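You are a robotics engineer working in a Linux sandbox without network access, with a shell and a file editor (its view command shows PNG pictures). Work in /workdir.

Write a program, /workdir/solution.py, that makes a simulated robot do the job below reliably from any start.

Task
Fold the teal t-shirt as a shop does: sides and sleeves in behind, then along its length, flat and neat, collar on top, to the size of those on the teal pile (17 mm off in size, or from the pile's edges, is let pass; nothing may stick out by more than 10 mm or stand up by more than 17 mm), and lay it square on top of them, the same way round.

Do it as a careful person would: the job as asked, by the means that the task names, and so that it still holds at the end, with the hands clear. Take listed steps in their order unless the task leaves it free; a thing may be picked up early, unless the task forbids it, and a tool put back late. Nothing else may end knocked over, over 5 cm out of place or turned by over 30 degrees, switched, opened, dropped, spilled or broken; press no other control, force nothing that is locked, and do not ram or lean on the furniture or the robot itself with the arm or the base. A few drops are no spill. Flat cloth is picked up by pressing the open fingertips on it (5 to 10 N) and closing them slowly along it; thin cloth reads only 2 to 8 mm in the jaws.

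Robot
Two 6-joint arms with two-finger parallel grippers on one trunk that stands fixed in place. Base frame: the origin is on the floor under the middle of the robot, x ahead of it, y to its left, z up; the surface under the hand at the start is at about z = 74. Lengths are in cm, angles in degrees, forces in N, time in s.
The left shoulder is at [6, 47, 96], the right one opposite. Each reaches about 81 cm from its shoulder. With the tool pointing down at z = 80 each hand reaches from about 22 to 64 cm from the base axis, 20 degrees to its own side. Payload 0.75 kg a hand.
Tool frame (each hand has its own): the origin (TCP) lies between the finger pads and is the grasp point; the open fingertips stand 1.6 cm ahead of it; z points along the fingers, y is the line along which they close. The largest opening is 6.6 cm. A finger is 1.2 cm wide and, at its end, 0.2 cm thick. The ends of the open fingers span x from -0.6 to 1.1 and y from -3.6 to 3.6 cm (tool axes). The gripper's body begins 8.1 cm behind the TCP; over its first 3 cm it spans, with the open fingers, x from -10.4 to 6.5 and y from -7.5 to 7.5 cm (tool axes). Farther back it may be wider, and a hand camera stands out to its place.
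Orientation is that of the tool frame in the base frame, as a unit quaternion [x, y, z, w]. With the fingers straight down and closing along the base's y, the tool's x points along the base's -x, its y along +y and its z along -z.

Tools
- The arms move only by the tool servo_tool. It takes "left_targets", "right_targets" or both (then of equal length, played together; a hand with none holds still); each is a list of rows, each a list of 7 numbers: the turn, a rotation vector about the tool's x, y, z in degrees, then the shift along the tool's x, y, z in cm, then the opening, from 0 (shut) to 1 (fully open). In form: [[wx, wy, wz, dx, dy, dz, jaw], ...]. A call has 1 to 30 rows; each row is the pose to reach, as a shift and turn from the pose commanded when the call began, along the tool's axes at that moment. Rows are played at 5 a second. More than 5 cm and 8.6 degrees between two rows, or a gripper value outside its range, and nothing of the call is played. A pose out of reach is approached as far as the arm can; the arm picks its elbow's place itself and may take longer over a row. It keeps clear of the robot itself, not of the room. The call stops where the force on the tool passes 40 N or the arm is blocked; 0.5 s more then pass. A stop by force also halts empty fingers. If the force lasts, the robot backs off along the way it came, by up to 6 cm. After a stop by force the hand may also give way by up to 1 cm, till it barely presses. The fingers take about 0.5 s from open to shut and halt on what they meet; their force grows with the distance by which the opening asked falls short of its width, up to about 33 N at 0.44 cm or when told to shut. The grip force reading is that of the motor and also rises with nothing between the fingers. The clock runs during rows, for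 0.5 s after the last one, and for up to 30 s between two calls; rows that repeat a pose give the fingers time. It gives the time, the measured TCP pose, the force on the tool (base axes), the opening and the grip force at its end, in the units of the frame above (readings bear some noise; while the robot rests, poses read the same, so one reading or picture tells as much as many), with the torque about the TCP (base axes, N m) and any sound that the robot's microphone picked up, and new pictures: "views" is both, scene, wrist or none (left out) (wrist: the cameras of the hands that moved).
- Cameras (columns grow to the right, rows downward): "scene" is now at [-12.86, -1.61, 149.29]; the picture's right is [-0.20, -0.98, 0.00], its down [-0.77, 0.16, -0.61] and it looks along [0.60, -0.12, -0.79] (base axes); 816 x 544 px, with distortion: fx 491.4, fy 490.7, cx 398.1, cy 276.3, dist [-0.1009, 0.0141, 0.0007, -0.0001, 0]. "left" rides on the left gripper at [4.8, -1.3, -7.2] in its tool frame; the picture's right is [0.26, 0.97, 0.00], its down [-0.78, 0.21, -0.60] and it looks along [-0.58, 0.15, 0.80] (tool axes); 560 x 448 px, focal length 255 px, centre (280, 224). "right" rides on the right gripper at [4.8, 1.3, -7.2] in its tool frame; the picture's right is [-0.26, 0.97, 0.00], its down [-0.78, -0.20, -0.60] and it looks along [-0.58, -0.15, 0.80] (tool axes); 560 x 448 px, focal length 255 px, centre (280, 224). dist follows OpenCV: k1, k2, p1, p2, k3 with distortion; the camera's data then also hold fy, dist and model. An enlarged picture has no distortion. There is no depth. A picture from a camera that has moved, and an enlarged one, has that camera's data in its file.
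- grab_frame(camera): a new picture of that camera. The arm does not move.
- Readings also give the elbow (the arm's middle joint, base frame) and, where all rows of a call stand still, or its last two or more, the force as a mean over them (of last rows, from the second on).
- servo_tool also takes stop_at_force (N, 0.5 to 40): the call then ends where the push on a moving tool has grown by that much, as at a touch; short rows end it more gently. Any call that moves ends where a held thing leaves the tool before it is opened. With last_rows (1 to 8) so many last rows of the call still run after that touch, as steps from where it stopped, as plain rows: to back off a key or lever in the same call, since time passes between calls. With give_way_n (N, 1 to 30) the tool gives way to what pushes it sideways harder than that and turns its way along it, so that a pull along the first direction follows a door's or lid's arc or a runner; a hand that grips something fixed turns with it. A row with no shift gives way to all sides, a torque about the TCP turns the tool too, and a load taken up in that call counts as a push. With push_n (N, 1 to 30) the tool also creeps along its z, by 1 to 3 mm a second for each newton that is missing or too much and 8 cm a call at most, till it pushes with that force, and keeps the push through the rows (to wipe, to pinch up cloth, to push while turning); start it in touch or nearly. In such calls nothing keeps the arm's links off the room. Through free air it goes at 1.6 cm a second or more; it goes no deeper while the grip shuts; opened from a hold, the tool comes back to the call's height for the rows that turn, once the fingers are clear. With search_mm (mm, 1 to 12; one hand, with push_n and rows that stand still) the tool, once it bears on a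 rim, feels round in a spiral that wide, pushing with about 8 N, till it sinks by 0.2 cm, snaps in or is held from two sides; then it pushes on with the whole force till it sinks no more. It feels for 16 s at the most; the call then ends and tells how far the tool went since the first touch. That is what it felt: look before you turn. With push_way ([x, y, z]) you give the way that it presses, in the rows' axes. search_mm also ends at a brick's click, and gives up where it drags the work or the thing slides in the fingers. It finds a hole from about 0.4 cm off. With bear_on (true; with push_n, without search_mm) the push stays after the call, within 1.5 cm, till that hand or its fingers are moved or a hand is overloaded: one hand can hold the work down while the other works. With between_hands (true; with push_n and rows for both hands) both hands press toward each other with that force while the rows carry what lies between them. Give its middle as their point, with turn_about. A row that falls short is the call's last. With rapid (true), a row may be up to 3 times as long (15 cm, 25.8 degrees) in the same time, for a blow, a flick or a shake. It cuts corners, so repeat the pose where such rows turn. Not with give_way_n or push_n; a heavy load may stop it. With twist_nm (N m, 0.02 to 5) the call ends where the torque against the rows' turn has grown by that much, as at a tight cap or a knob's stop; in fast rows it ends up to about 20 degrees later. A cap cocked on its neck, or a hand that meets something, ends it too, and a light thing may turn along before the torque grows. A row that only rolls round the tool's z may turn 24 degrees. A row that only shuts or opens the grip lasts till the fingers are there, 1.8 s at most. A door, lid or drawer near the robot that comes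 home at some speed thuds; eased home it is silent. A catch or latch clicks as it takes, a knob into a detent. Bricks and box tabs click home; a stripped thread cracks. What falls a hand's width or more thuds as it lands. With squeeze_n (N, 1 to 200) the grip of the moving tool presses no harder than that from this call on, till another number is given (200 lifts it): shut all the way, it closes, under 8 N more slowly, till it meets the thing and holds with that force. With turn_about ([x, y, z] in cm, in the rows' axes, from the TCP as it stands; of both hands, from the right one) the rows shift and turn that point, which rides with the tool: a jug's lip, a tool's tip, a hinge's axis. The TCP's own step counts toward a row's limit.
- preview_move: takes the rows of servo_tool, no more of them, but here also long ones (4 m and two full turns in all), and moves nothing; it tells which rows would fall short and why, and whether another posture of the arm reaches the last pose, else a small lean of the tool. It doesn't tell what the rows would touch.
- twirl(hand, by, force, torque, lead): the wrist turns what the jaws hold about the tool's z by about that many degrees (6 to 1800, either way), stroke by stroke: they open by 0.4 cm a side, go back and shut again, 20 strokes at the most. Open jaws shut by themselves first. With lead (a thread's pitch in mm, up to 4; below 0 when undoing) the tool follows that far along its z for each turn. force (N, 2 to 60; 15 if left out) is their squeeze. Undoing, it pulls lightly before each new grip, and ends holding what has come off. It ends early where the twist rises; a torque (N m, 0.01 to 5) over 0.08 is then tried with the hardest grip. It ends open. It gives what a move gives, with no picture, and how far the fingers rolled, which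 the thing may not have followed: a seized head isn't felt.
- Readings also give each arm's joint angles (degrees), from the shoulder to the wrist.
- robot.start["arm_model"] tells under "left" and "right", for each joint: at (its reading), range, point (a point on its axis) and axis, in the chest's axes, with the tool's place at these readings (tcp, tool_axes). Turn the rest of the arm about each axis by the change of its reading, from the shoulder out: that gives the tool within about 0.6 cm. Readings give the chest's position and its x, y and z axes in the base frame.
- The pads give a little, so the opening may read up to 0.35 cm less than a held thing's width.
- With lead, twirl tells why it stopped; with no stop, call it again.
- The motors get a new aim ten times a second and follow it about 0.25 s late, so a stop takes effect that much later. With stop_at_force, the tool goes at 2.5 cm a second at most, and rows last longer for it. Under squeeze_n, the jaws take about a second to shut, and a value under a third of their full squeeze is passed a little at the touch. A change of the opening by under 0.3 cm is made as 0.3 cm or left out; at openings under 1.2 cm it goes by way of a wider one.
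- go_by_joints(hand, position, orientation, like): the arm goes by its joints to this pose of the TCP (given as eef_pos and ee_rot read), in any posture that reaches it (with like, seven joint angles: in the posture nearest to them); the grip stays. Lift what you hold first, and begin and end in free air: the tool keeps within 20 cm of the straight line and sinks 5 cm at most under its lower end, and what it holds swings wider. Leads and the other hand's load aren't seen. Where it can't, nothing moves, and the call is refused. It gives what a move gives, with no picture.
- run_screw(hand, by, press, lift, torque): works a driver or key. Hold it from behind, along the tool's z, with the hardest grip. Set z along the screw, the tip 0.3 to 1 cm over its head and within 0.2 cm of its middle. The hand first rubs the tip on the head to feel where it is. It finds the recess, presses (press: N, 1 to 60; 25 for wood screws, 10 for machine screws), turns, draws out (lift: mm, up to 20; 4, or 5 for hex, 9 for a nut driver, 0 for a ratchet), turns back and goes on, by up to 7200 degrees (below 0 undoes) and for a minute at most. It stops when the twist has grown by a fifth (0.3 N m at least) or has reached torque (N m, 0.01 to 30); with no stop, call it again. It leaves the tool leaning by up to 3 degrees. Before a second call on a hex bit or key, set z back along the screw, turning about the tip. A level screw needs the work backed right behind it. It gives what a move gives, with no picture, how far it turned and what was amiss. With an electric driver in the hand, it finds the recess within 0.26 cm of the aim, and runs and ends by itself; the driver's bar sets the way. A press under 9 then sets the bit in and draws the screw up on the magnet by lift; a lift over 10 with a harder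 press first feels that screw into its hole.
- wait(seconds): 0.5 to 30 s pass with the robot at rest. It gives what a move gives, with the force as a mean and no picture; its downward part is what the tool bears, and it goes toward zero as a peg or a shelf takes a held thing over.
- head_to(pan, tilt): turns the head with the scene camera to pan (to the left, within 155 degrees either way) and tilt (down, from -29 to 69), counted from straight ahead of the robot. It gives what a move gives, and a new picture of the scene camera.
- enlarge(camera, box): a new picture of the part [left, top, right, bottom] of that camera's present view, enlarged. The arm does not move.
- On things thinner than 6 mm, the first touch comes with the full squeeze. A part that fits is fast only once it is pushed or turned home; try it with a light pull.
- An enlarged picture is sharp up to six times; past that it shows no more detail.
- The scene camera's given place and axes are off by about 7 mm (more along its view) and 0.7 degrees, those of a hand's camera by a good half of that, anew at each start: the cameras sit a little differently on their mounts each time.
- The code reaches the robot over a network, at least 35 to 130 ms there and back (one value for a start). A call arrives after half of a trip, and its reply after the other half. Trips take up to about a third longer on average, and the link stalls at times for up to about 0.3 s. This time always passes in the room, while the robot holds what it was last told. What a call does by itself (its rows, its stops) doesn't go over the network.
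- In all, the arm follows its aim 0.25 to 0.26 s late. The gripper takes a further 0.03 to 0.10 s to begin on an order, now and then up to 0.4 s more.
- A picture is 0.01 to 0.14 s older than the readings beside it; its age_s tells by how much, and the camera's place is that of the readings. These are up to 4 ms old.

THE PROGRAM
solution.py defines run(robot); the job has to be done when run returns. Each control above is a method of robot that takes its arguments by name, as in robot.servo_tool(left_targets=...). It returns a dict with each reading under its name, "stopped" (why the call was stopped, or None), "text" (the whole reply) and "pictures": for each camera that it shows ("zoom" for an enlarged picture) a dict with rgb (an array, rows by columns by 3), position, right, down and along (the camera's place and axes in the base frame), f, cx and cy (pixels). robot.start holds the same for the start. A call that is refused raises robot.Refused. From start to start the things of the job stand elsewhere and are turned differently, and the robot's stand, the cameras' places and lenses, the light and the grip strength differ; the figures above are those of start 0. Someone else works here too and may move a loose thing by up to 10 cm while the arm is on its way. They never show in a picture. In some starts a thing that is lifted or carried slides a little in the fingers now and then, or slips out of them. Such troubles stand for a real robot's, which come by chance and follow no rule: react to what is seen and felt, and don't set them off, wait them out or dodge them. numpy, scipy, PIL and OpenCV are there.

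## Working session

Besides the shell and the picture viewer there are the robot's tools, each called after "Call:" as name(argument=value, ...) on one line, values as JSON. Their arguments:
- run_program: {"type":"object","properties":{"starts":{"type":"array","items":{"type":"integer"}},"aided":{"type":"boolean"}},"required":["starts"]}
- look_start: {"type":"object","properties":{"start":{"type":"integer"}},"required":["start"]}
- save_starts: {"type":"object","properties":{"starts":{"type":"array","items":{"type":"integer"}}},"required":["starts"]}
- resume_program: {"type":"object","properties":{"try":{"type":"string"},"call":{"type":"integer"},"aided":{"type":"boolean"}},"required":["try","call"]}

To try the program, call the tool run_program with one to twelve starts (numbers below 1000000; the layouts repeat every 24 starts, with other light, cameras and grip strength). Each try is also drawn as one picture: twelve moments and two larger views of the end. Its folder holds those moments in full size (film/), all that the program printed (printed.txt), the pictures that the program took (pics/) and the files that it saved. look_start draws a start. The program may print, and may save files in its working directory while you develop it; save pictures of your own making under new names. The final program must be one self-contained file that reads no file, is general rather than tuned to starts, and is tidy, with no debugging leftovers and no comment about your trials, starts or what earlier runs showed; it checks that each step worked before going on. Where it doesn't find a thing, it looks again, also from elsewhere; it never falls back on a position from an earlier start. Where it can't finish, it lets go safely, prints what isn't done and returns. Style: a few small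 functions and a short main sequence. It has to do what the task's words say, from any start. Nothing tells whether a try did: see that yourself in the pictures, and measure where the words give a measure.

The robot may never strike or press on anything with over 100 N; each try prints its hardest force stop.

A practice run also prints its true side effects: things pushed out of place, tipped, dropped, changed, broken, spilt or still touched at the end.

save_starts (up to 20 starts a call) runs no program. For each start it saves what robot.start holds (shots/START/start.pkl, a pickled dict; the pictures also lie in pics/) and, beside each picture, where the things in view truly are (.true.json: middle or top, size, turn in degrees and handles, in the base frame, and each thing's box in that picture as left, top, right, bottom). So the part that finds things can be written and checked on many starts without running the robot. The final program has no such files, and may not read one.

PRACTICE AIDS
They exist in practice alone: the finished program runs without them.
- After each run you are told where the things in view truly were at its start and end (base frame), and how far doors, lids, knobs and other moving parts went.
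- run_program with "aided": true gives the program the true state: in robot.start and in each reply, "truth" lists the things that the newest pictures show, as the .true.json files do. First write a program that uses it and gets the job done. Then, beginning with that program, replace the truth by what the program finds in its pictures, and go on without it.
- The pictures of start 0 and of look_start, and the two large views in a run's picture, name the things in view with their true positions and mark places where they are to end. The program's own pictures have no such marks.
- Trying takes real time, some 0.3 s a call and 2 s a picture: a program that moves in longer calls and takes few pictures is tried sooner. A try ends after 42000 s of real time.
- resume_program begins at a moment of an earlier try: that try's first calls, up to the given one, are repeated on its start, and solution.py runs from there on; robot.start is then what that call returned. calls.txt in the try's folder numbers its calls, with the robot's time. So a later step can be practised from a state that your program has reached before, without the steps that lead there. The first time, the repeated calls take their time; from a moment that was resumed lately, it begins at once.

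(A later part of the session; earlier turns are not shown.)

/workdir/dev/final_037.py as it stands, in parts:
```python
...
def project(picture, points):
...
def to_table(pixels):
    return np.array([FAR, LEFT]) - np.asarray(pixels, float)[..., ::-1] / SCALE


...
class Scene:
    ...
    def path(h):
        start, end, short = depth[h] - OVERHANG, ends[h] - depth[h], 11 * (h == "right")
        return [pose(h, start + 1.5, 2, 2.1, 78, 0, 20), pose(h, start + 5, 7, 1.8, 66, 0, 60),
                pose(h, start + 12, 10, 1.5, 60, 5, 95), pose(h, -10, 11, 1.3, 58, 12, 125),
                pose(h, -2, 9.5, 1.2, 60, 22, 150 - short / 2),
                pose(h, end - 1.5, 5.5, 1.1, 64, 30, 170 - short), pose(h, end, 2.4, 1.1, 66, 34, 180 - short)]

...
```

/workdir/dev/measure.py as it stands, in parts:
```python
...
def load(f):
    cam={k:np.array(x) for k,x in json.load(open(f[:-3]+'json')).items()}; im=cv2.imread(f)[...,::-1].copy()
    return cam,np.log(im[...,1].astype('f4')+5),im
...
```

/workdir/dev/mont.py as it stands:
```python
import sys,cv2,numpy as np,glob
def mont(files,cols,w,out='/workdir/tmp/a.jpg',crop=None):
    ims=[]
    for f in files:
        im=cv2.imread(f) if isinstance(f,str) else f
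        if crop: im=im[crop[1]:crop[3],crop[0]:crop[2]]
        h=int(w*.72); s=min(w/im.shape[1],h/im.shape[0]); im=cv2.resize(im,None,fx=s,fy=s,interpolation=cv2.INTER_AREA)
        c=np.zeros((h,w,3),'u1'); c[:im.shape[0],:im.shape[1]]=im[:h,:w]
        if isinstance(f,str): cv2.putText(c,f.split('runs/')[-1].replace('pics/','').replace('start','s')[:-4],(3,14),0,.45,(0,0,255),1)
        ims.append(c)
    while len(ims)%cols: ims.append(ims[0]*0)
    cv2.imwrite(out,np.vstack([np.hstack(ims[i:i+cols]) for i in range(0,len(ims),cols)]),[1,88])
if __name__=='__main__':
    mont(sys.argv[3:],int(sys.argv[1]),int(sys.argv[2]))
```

View /workdir/tmp/a.jpg

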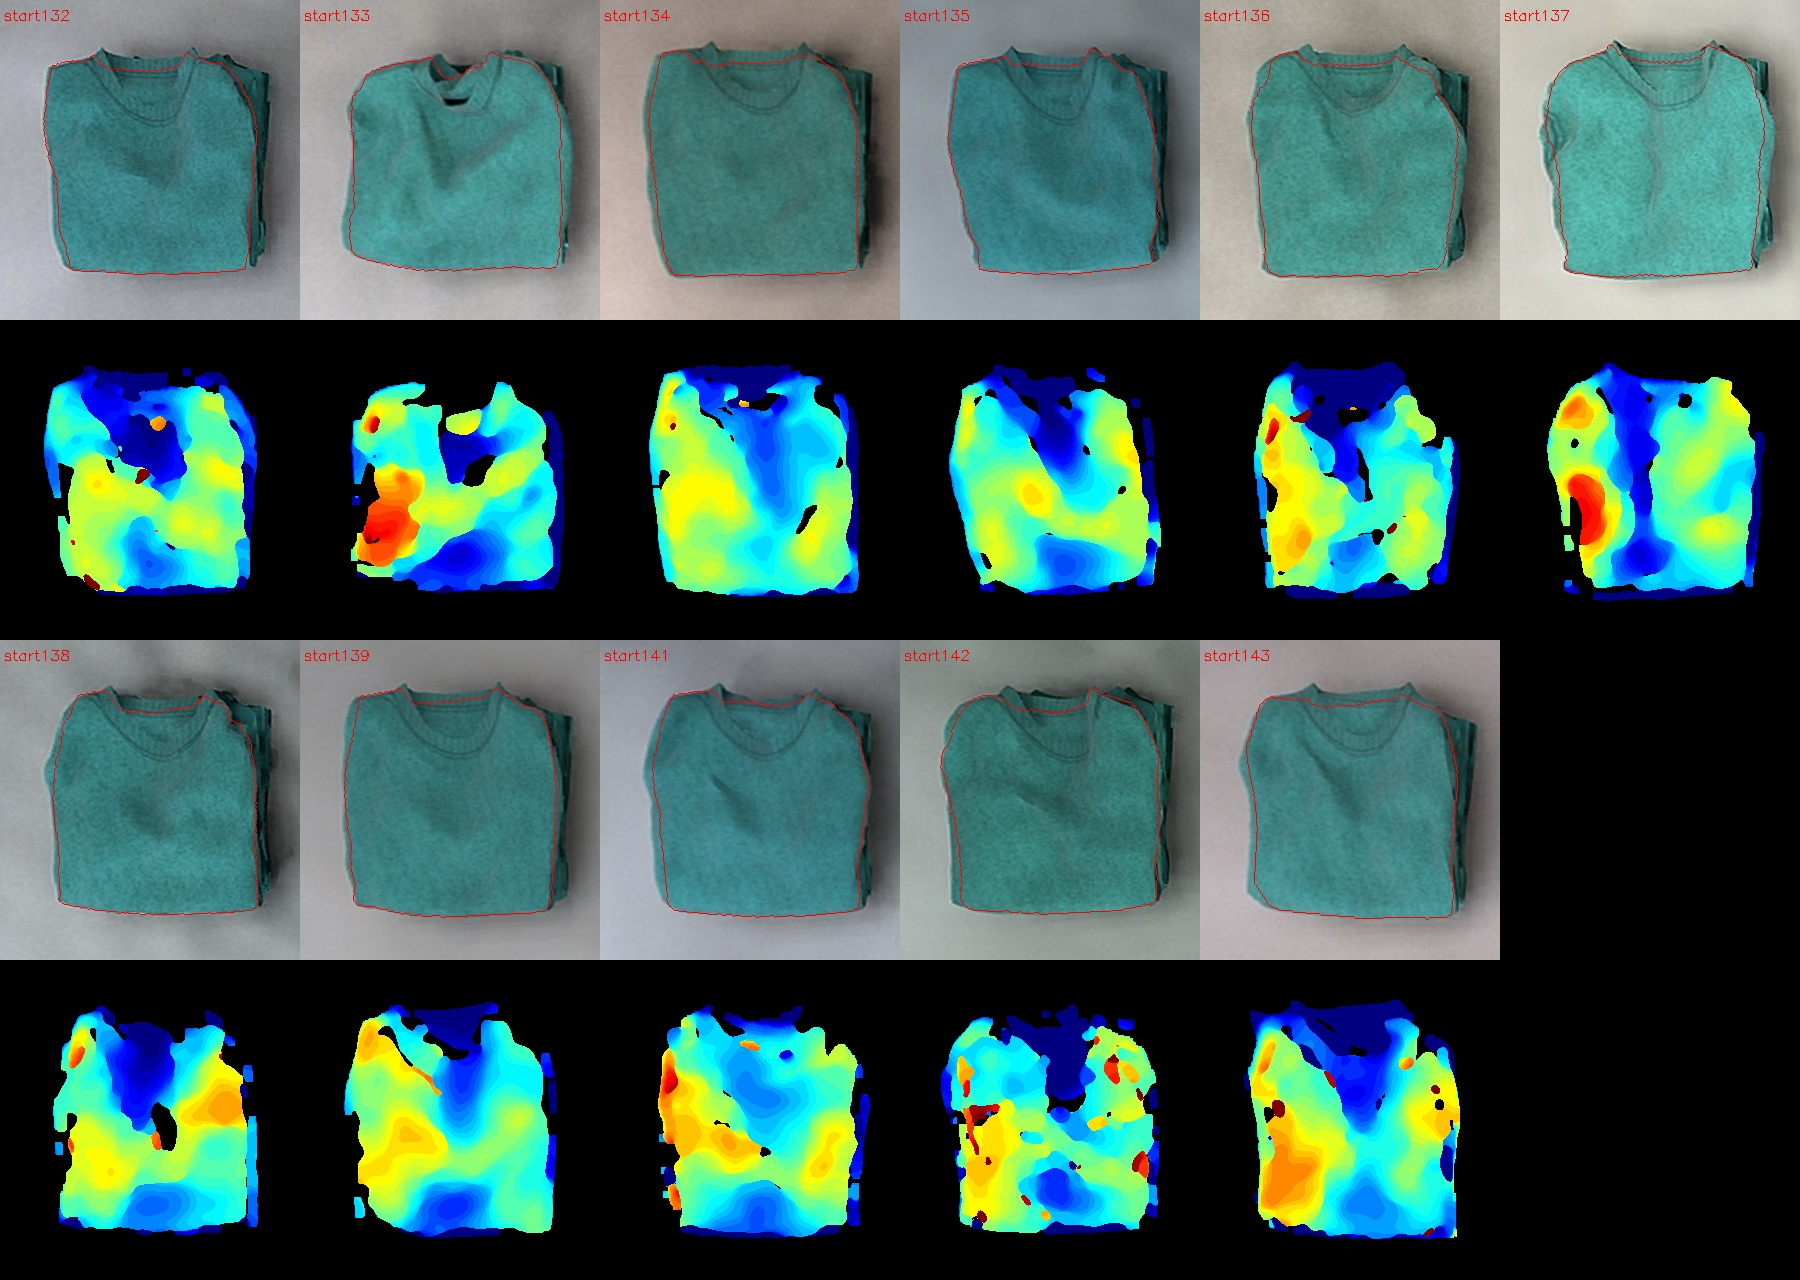

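```bash
cd /workdir; cp tmp/a.jpg tmp/h037.jpg; time python3 dev/measure.py runs/034_start98 runs/034_start103 runs/034_start107 runs/035_start110 runs/035_start111 runs/035_start115; python3 dev/mont.py 3 600 runs/034_start98/*w_top.png runs/035_start110/*w_top.png runs/035_start115/*w_top.png >/dev/null 2>&1; ls tmp | head -40
```

```text
/034_start98 views 8 peak over median 2.0 at (9,-4) p90 1.1 hull 21.1 x 21.9
034_start103 views 6 peak over median 3.4 at (5,-11) p90 1.2 hull 22.0 x 23.3
034_start107 views 5 peak over median 1.8 at (-8,6) p90 1.1 hull 22.1 x 22.9
035_start110 views 3 peak over median 2.1 at (3,7) p90 0.8 hull 22.2 x 22.5
035_start111 views 3 peak over median 1.5 at (-8,5) p90 0.6 hull 20.7 x 23.2
035_start115 views 4 peak over median 1.5 at (-7,8) p90 1.0 hull 20.8 x 23.1
a.jpg
a.png
b.jpg
c.jpg
c.png
c1.py
d.jpg
d.png
dry_start0
dry_start1
dry_start10
dry_start15
dry_start2
dry_start3
dry_start5
dry_start51
dry_start52
dry_start54
dry_start57
dry_start58
dry_start59
dry_start60
dry_start7
dry_start76
dry_start84
dry_start85
dry_start86
dry_start87
e1.png
e2.png
face.pkl
fallback.py
h037.jpg
k1.py
log.txt
m0.jpg
m1.jpg
m1.py
m2.jpg
m2.py
real	2m1.448s
user	3m36.327s
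sys	0m3.469s
```

```bash
cd /workdir; cat > dev/tops.py <<'EOF'
"""top views of every whole-table picture of a try, with the time"""
import sys,glob,json,cv2,numpy as np
sys.path.insert(0,'/workdir/dev')
import final_037 as P
d=sys.argv[1]; a,b=int(sys.argv[2]),int(sys.argv[3]); cols=int(sys.argv[4]) if len(sys.argv)>4 else 7
xy=P.to_table(np.stack(np.meshgrid(np.arange(1360),np.arange(740)),-1)); tiles=[]; k=0
for f in sorted(glob.glob(d+'/pics/*_zoom.png'),key=lambda f:int(f.split('/')[-1].split('_')[0])):
    cam={k:np.array(x) for k,x in json.load(open(f[:-3]+'json')).items()}
    if cam['f']>700: continue
    k+=1
    if not a<=k<b: continue
    p=P.project(cam,np.dstack([xy,xy[...,0]*0+74.3])).astype('f4'); v=cv2.remap(cv2.imread(f),p[...,0],p[...,1],cv2.INTER_LINEAR)
    t=cv2.resize(v[120:740,40:840],None,fx=.33,fy=.33,interpolation=cv2.INTER_AREA); cv2.putText(t,f"{k} {f.split('/')[-1][:3]}",(2,14),0,.5,(0,0,255),1); tiles.append(t)
print(k); tiles+=[tiles[0]*0]*(-len(tiles)%cols); cv2.imwrite('/workdir/tmp/a.jpg',np.vstack([np.hstack(tiles[i:i+cols]) for i in range(0,len(tiles),cols)]),[1,90])
EOF
python3 dev/tops.py runs/037_start140 1 43; cp tmp/a.jpg tmp/b.jpg; python3 dev/tops.py runs/037_start140 43 99; cat runs/037_start140/printed.txt
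```

```text
73
73
Letting go: the fingers miss the cloth.
Letting go: the shirt does not open.
Not done: the shirt is not folded.
```

View /workdir/tmp/b.jpg

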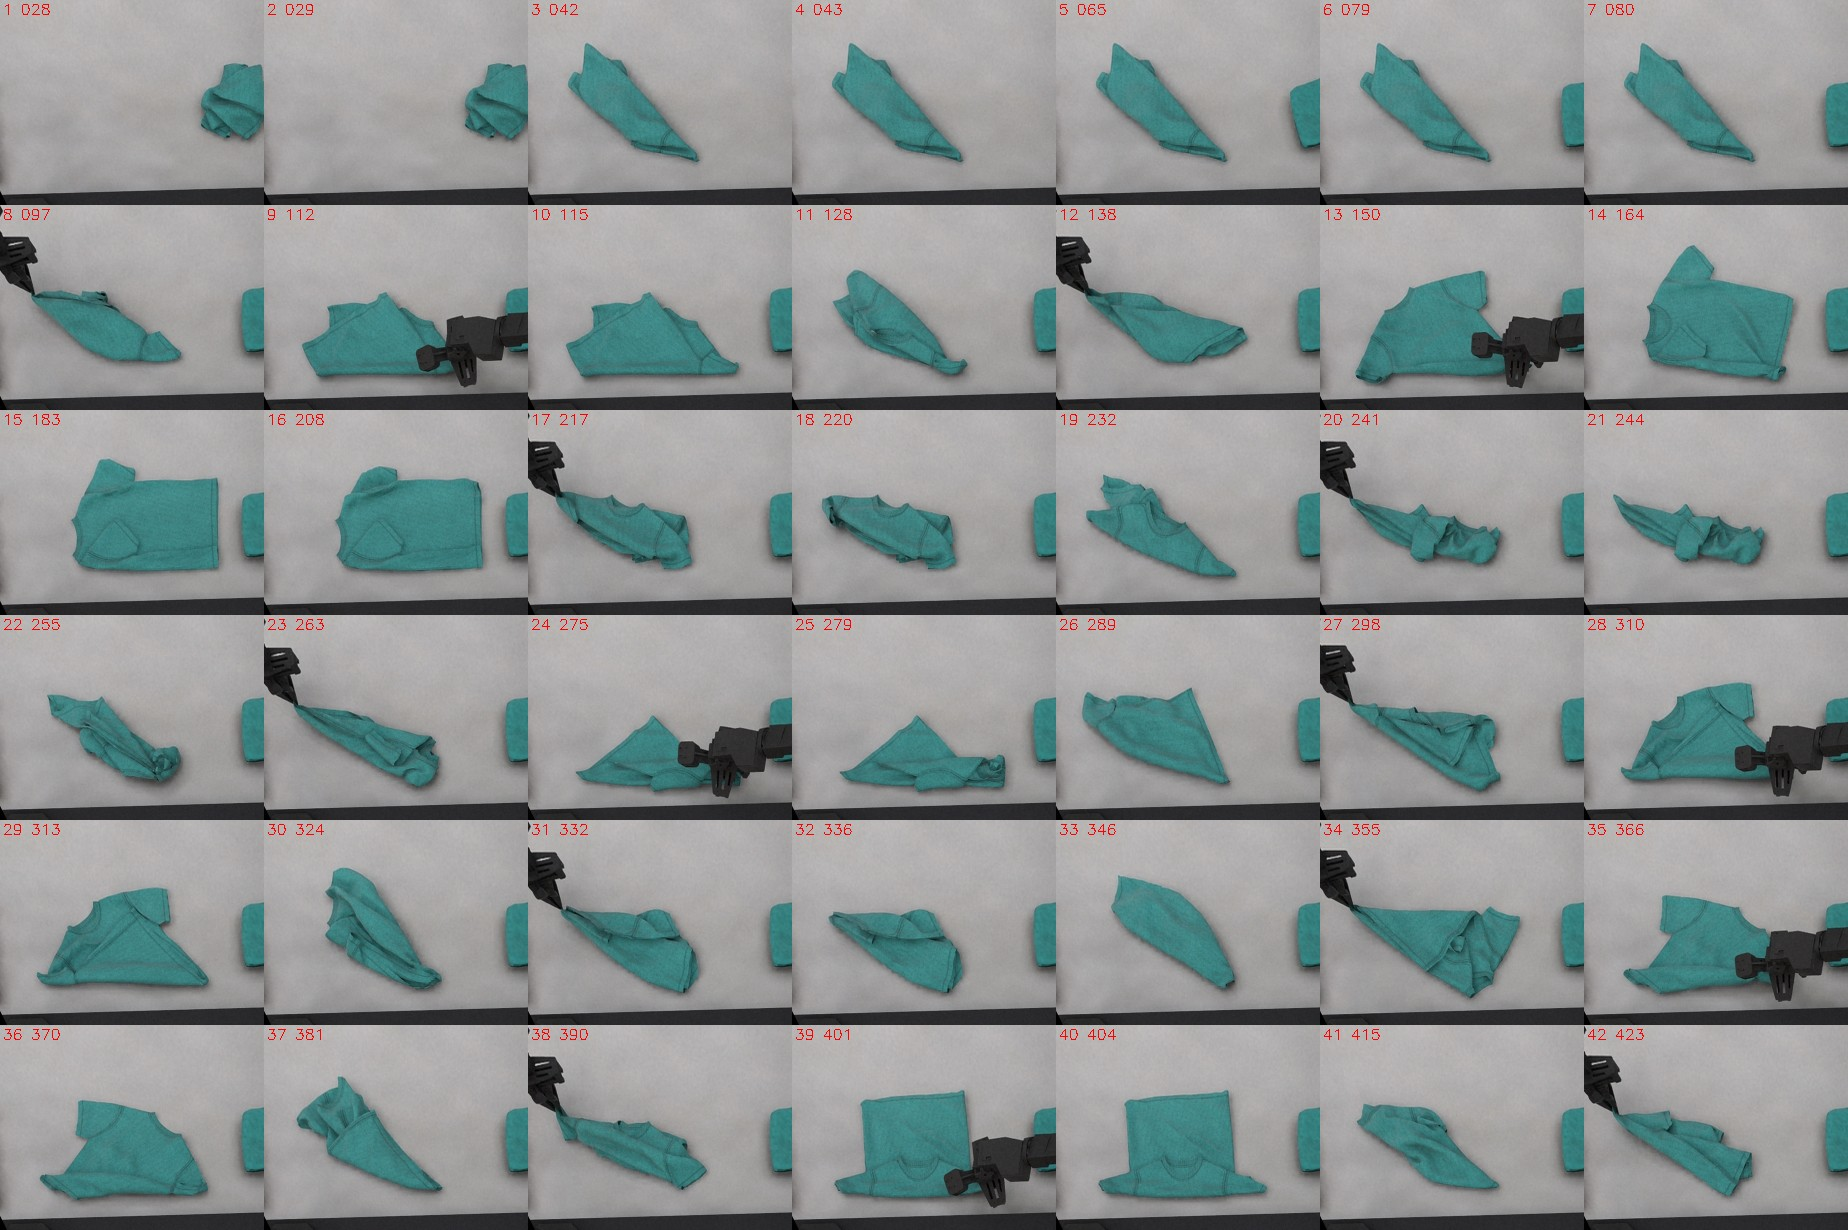

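View /workdir/tmp/a.jpg

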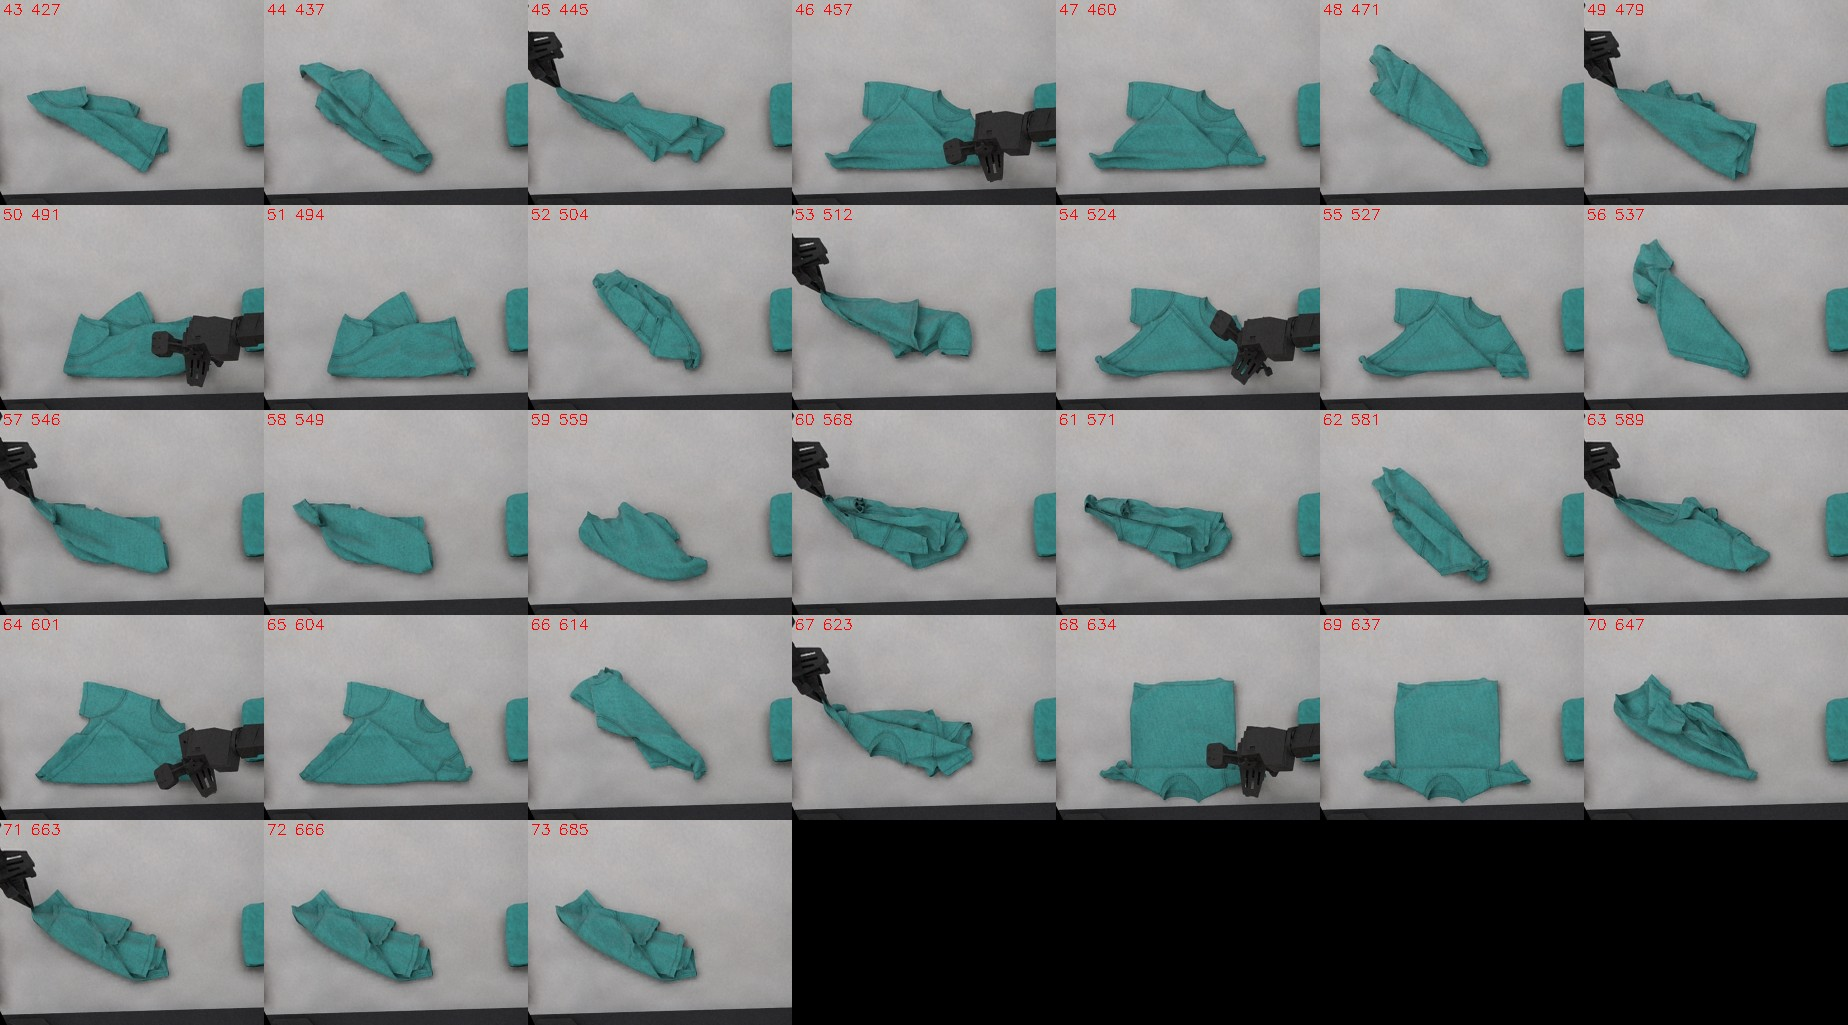

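```bash
cd /workdir; python3 dev/tops.py runs/037_start137 5 47; cp tmp/a.jpg tmp/b.jpg; python3 dev/tops.py runs/037_start137 47 61; cp tmp/a.jpg tmp/c.jpg; python3 dev/tops.py runs/037_start141 3 17; python3 -c "
import cv2,numpy as np
cv2.imwrite('tmp/a.jpg',np.vstack([cv2.imread('tmp/c.jpg'),cv2.imread('tmp/a.jpg')]))"; cat runs/037_start137/printed.txt runs/037_start141/printed.txt
```

```text
62
62
27
Letting go: the fingers miss the cloth.
Letting go: the shirt does not lie flat.
The shirt lies folded on the pile.
Letting go: the shirt does not lie flat.
The shirt lies folded on the pile.
```

View /workdir/tmp/b.jpg

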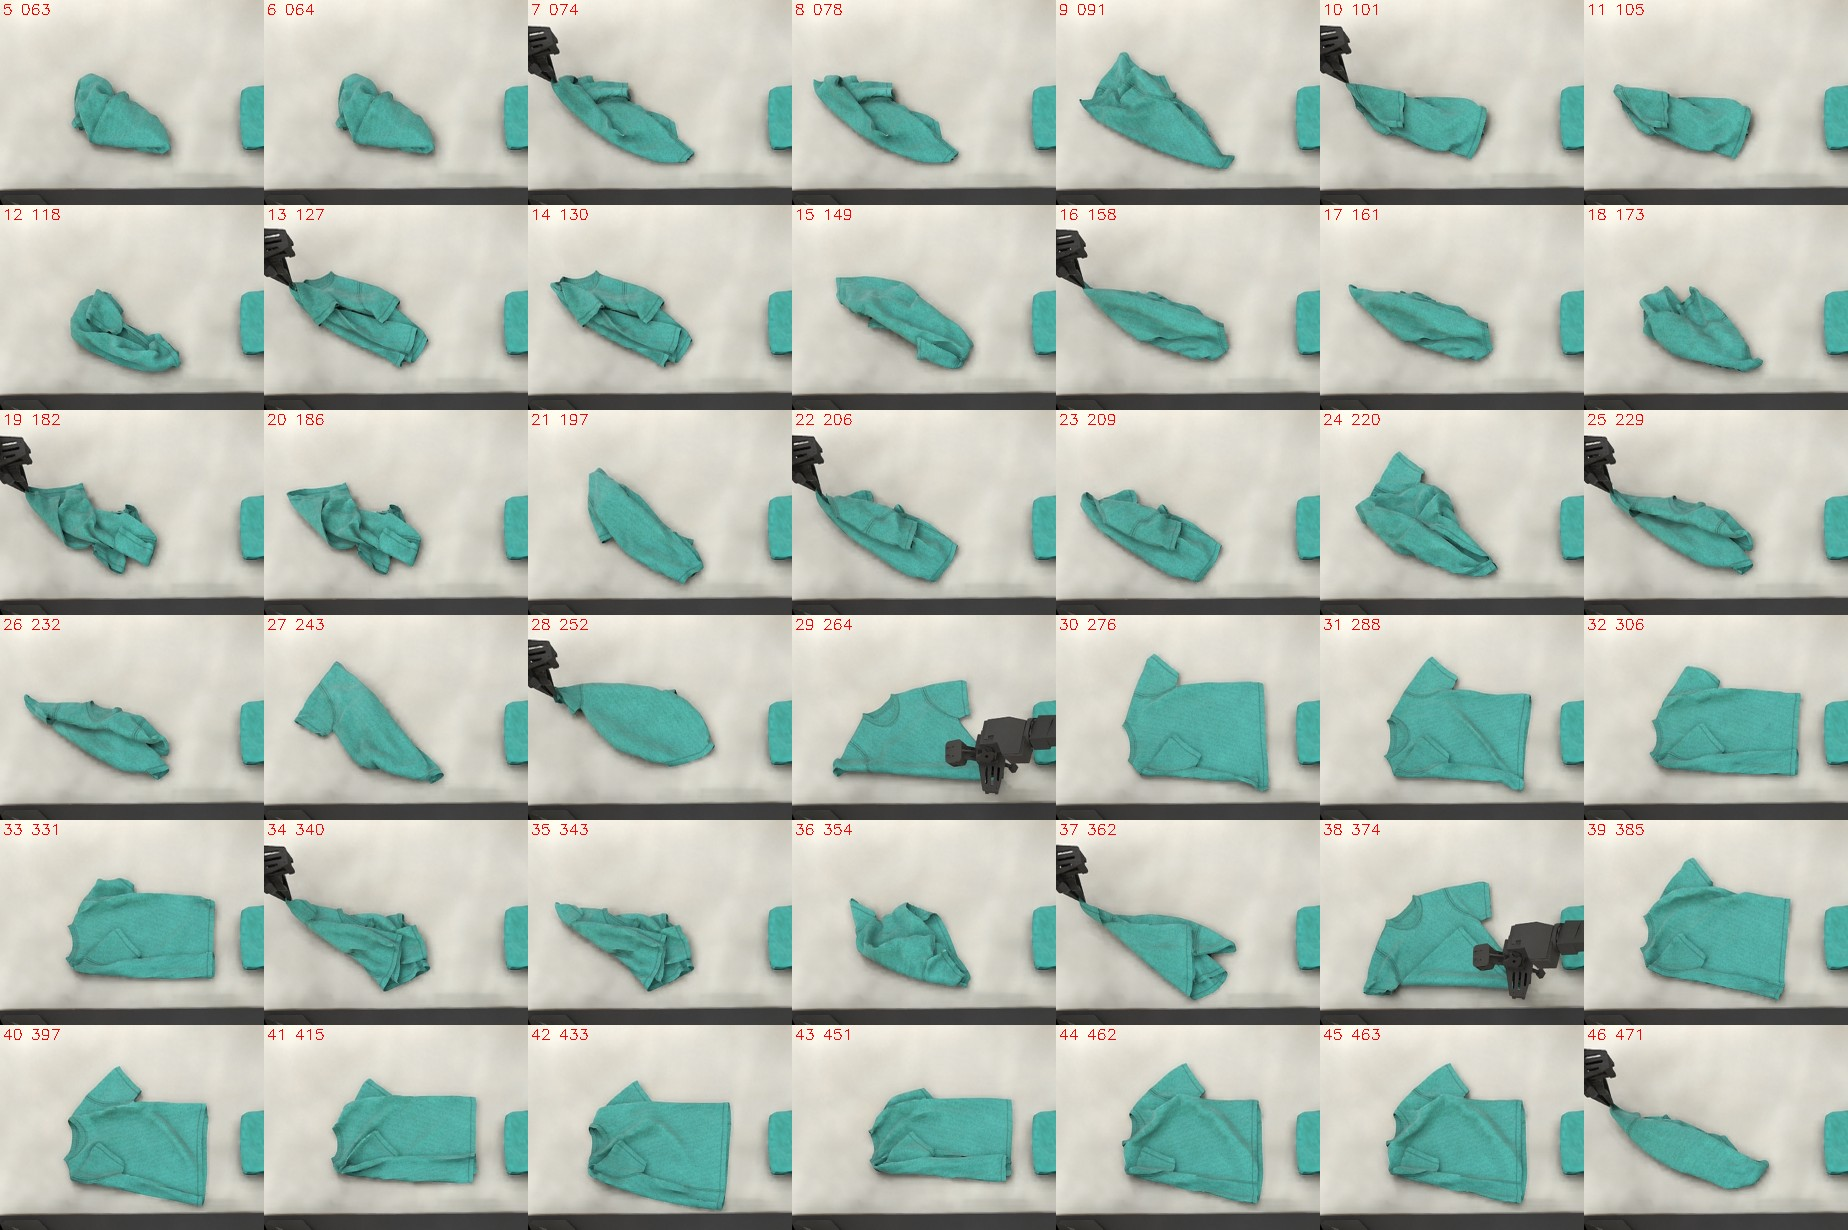

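View /workdir/tmp/a.jpg

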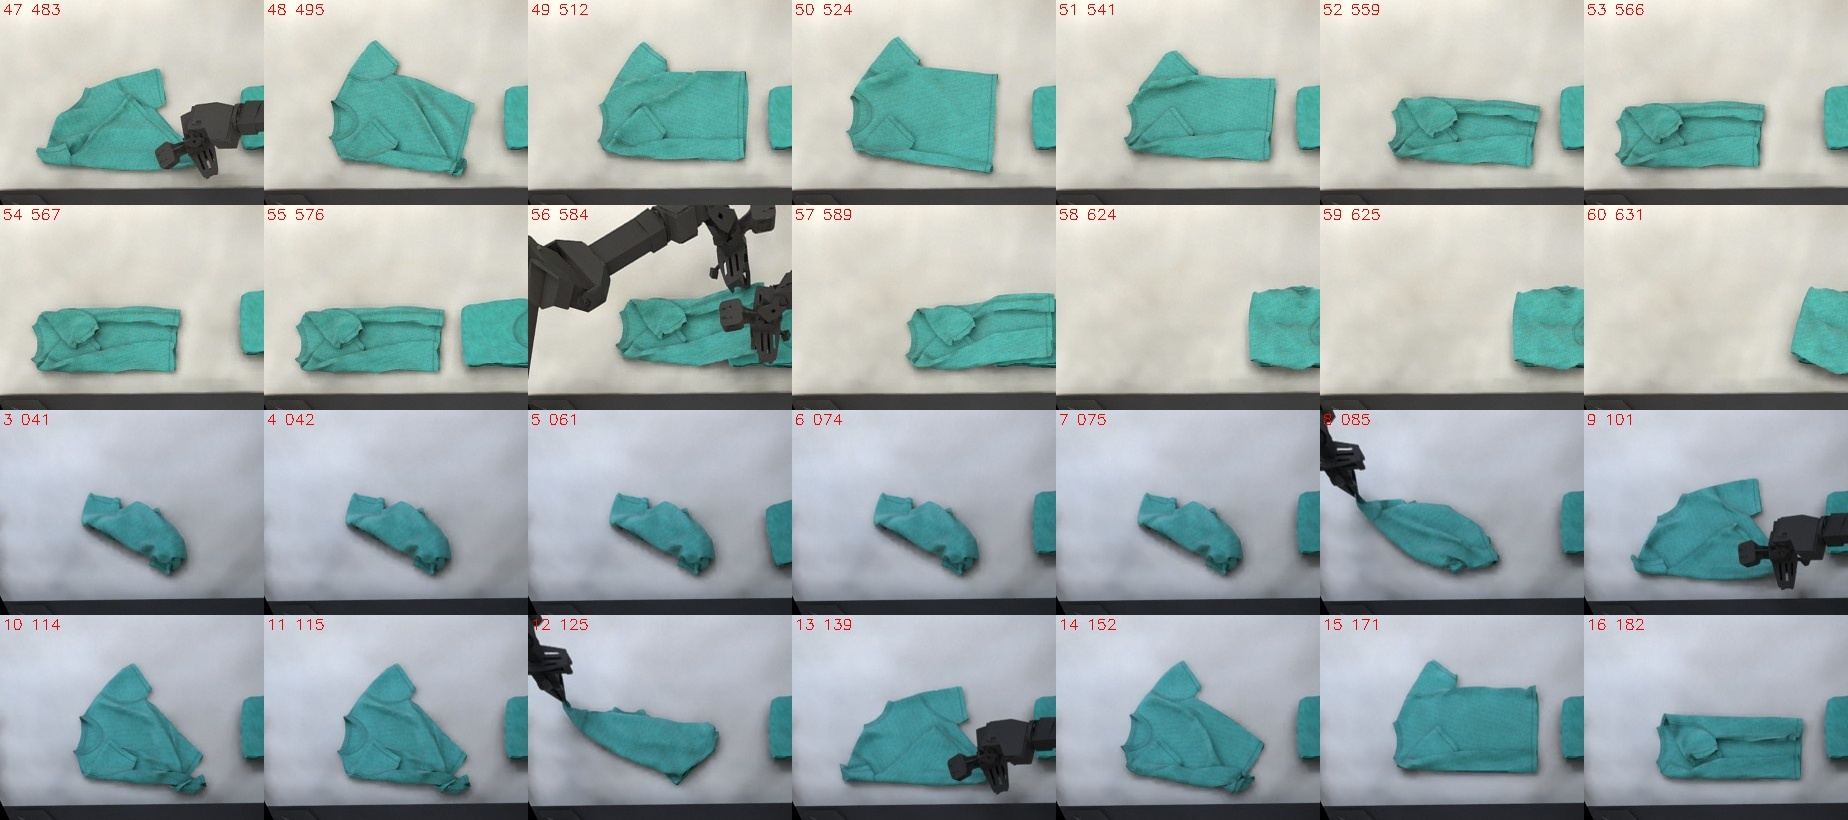

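```bash
cd /workdir; grep -n -A14 "def take(self" dev/main.py; for s in 035_start110 035_start111; do awk '/fold_sides|flat_shirt/{p=1} p' runs/$s/log.txt | grep -n "" | sed -n '/09_flat/,/12_fold/p' | cut -c1-230 | head -22; echo; done
```

```text
646:    def take(self, grip, spots, deeper=1.0, **options):
647-        """Grips the shirt at each hand's (place, direction); after a miss, deeper and more firmly."""
648-        for force in (7, 9.5, 12):
649-            grip(spots, force, **options)
650-            spots = {h: (xy + deeper * unit(self.shirt.mean(0) - xy), closing)
651-                     for h, (xy, closing) in spots.items() if not self.arms.holds(h, 0.09)}
652-            if not spots:
653-                return
654-            log("MISS", list(spots))
655-            self.arms.move({h: [self.arms.shifted(h, by * UP, 0.7) for by in (0, 6)] for h in spots})
656-        raise Trouble("the fingers miss the cloth")
657-
658-    def take_end(self, hand, score):
659-        """Pinches across that point of the shirt's outline which scores highest of those in the hand's reach."""
660-        outline = self.shirt
22:[3414|177] look 09_flat_shirt area 1128 top_z 76.9
23:[3414|177] flat [40.81 39.75] [87.92 90.4  65.95  0.98  0.97  0.88] [ 0.36 -0.29] face 0.009 umin -9.2 True True
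24:[3414|177] first fold [-8.77 -9.53] [9.  9.4 9.4 9.5 9.3 9.3 9.3 9.2 8.9 8.8 8.5]
25:  t=181.5 | r [55.8 -3.6  8.8] e[0.1 0.1 0.6] lean28 F[-1 -1  1] T[-0.11  0.11 -0.02] o4.81 g0 | l [64.  26.3  8.8] e[-0.2  0.1  0.2] lean28 F[-7  2  1] T[ 0.04  0.13 -0.07] o4.81 g0
26:  t=182.7 | r [55.8 -3.6  2.6] e[0.2 0.2 0.6] lean28 F[-1  0  2] T[-0.06  0.07  0.04] o4.81 g0 | l [64.  26.3  2.6] e[ 0.2 -0.1  0.6] lean28 F[3 1 1] T[ 0.04  0.12 -0.1 ] o4.81 g0
27:  t=183.7 | r [55.6 -3.8 -0.6] e[0.4 0.5 1.3] lean28 F[1 1 4] T[-0.06  0.17  0.06] o4.81 g0 | l [63.8 26.4 -0.5] e[ 0.4 -0.3  0.9] lean28 F[3 0 4] T[-0.01  0.23 -0.07] o4.81 g0
28:  t=184.5 | r [55.6 -3.8 -1.1] e[0.5 0.6 1.8] lean28 F[-3 -3  9] T[-0.01  0.27  0.09] o4.81 g0
29:  t=186.0 | r [52.9 -2.5 -1.1] e[1.3 0.3 1.8] lean28 F[ 9  4 10] T[-0.05  0.12  0.05] o0.22 g22 | l [61.2 25.9 -0.5] e[ 0.8 -0.3  1. ] lean28 F[11 -1 10] T[ 0.    0.16 -0.1 ] o0.18 g33
30:  t=187.0 | r [53.6 -2.7  3. ] e[-0.5 -0.2 -2.2] lean28 F[ 3  3 -2] T[ 0.04 -0.08 -0.04] o0.22 g22 | l [61.6 26.   3. ] e[-0.8 -0.  -2.4] lean28 F[ 3  0 -3] T[-0.02 -0.14  0.08] o0.18 g33
31:[3537|187] 10_z_held true pile [41.6, -21.8, 77.1] -86.0 seen [ 41.63 -21.84] -85.51539945602417
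32:  t=190.7 | l [36.4 27.3  1.6] e[ 0.6 -0.2  0.8] lean16 F[ 1 -1  2] T[0.12 0.09 0.05] o0.18 g33 | r [42.7 -2.2  1.6] e[ 0.2 -0.1  0. ] lean25 F[1 4 0] T[-0.08  0.04 -0.08] o0.22 g22
33:  t=191.5 | l [35.8 27.6  0.8] e[ 0.6 -0.3  0.8] lean16 F[ 2 -1  2] T[0.09 0.1  0.1 ] o0.18 g33 | r [42.4 -2.1  1.6] e[ 0.3 -0.2 -0.1] lean25 F[ 2  4 -1] T[-0.09  0.09 -0.04] o0.22 g22
34:  t=194.1 | l [32.8 27.7  7.8] e[-0.3  0.4 -0.7] lean16 F[-1  1 -3] T[-0.12 -0.11 -0.06] o3.00 g0 | r [39.4 -1.9  8.6] e[-0.  -0.6 -1.9] lean25 F[ 0  1 -3] T[ 0.06 -0.08  0.01] o2.92 g0
35:  t=197.3 | l [24. 64. 38.] e[-0.2 -0.  -0.6] lean0 F[-2 -2 -4] T[ 0.1  -0.07  0.  ] o6.59 g0 | r [ 24. -64.  38.] e[-0.1  0.1 -0.5] lean0 F[-2  1 -3] T[-0.04 -0.06  0.  ] o6.59 g0
36:[3744|197]   pile? [37.75 17.3 ] [ 87.3  775.57   0.94]
37:[3744|197]   pile? [ 41.67 -21.81] [-85.96 396.43   0.88]
38:[3744|197] look 12_fold_sides area 814 top_z 76.8

22:[3340|186] look 09_flat_shirt area 1142 top_z 77.0
23:[3340|186] flat [40.81 39.78] [91.37 93.52 88.81  1.    0.97  1.  ] [-0.45 -0.  ] face 0.008 umin -10.2 True True
24:[3340|186] first fold [-9.17 -9.85] [9.4 9.5 9.7 9.6 9.8 9.9 9.8 9.7 9.4 9.1 8.9]
25:  t=190.0 | r [57.3 -2.9  8.9] e[-0.1  0.1  0.5] lean32 F[-5 -3  1] T[-0.1   0.11  0.05] o4.81 g0 | l [65.2 28.8  8.8] e[-0.1  0.   0.1] lean26 F[-10   2  -1] T[ 0.02 -0.09  0.02] o4.81 g0
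26:  t=191.3 | r [57.3 -2.9  2.7] e[0.1 0.3 1. ] lean32 F[1 2 1] T[-0.07  0.1   0.02] o4.81 g0 | l [65.2 28.8  2.6] e[0.2 0.  0.6] lean26 F[2 0 2] T[ 0.05  0.11 -0.03] o4.81 g0
27:  t=192.3 | r [57.2 -3.2 -0.8] e[0.3 0.7 1.8] lean32 F[ 0 -1  7] T[-0.05  0.27  0.09] o4.81 g0 | l [65.  28.7 -0.5] e[0.3 0.  0.9] lean26 F[-6  2  6] T[ 0.03  0.22 -0.09] o4.81 g0
28:  t=194.3 | r [54.7 -1.4 -0.8] e[1.2 0.1 1.7] lean32 F[6 2 9] T[ 0.04 -0.07  0.03] o0.23 g33 | l [62.5 28.  -0.5] e[ 0.8 -0.   0.9] lean26 F[10 -1  9] T[ 0.05  0.1  -0.05] o0.23 g33
29:  t=195.3 | r [55.3 -1.6  3. ] e[-0.3 -0.3 -2. ] lean32 F[ 6  5 -2] T[ 0.07 -0.02  0.02] o0.23 g33 | l [62.9 28.3  3. ] e[-0.6 -0.  -2.2] lean26 F[ 1  0 -3] T[-0.02 -0.16  0.11] o0.23 g33
30:[3449|195] 10_z_held true pile [41.4, -22.0, 77.1] -88.0 seen [ 41.77 -22.01] -87.19364500045776
31:  t=199.4 | l [35.5 28.5  1.6] e[ 0.7 -0.1  0.8] lean16 F[ 1 -1  2] T[0.1  0.06 0.1 ] o0.23 g33 | r [43.8 -1.5  1.6] e[ 0.1 -0.2 -0.4] lean25 F[ 2  5 -1] T[-0.09  0.04 -0.08] o0.23 g33
32:  t=200.2 | l [34.8 28.6  0.8] e[ 0.6 -0.2  0.7] lean16 F[2 0 3] T[0.07 0.07 0.06] o0.23 g33 | r [43.7 -1.3  2. ] e[ 0.1 -0.3 -0.9] lean25 F[2 2 0] T[ 0.13 -0.08  0.03] o0.23 g33
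33:  t=202.4 | l [31.8 28.6  7.8] e[-0.2  0.4 -0.7] lean16 F[ 0  1 -3] T[-0.05 -0.07 -0.02] o2.93 g0 | r [40.7 -1.3  9. ] e[-0.1 -0.6 -1.9] lean25 F[ 0 -1 -3] T[ 0.1  -0.07  0.07] o2.93 g0
34:  t=205.8 | l [24. 64. 38.] e[-0.   0.  -0.2] lean0 F[-3 -3 -4] T[ 0.1  -0.08 -0.01] o6.59 g0 | r [ 24. -64.  38.] e[-0.1 -0.3 -0.5] lean0 F[-3  1 -3] T[-0.05 -0.1   0.03] o6.59 g0
35:[3709|206]   pile? [37.72 17.39] [ 93.11 711.95   0.91]
36:[3709|206]   pile? [ 41.77 -22.01] [-87.19 392.87   0.88]
37:[3709|206] look 12_fold_sides area 747 top_z 77.5
```

```bash
cd /workdir; grep -h -i -E "take|grip|miss" runs/03[456]_start*/log.txt | cut -c1-140 | grep -v look | head -30; for s in 132 133 134 135 136 138 139 142 143; do echo -n "$s: "; ls runs/037_start$s/pics/*_zoom.png | xargs -n1 basename | cut -c1-3 | tail -n +10 | tr '\n' ' '; echo; done
```

```text
[3838|190] MISS ['left']
[8403|395] MISS ['left']
[4414|254] MISS ['left']
[3226|180] MISS ['left']
[5522|270] MISS ['left']
[5540|277] MISS ['left']
[5583|284] MISS ['left']
[5594|286] TROUBLE the fingers miss the cloth
[5628|297] MISS ['left']
[5648|304] MISS ['left']
[5688|311] MISS ['left']
[5704|313] TROUBLE the fingers miss the cloth
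[5736|324] MISS ['left']
[5756|331] MISS ['left']
[5801|338] MISS ['left']
[5810|340] TROUBLE the fingers miss the cloth
[5844|352] MISS ['left']
[5862|359] MISS ['left']
[5905|366] MISS ['left']
[5922|367] TROUBLE the fingers miss the cloth
[5959|378] MISS ['left']
[5982|385] MISS ['left']
[6026|392] MISS ['left']
[6039|394] TROUBLE the fingers miss the cloth
[6073|405] MISS ['left']
[6092|412] MISS ['left']
[6133|419] MISS ['left']
[6147|421] TROUBLE the fingers miss the cloth
[6177|432] MISS ['left']
[6210|439] MISS ['left']
132: 028 029 043 044 064 077 078 088 092 105 115 128 141 161 173 182 183 193 201 206 242 243 250 256 
133: 028 029 043 044 065 066 077 093 106 126 145 153 154 164 171 177 215 216 223 230 236 
134: 027 028 041 042 062 063 073 088 102 122 134 142 143 156 164 170 205 206 213 219 226 233 
135: 028 029 042 044 061 075 076 087 101 115 135 147 155 156 166 174 180 215 216 222 229 
136: 028 029 043 044 066 080 081 091 106 120 140 153 161 162 175 183 188 226 227 234 241 247 254 
138: 027 028 042 043 064 065 075 091 105 125 137 146 147 155 164 170 213 214 220 227 234 240 
139: 028 029 042 043 063 064 074 088 102 124 137 145 146 157 172 177 217 218 224 231 238 
142: 028 029 043 044 069 070 081 096 110 131 144 152 153 163 172 177 216 217 223 230 237 243 
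143: 027 028 042 043 063 064 075 090 094 106 116 120 132 141 154 167 186 198 205 206 216 223 229 265 266 273 279 
```

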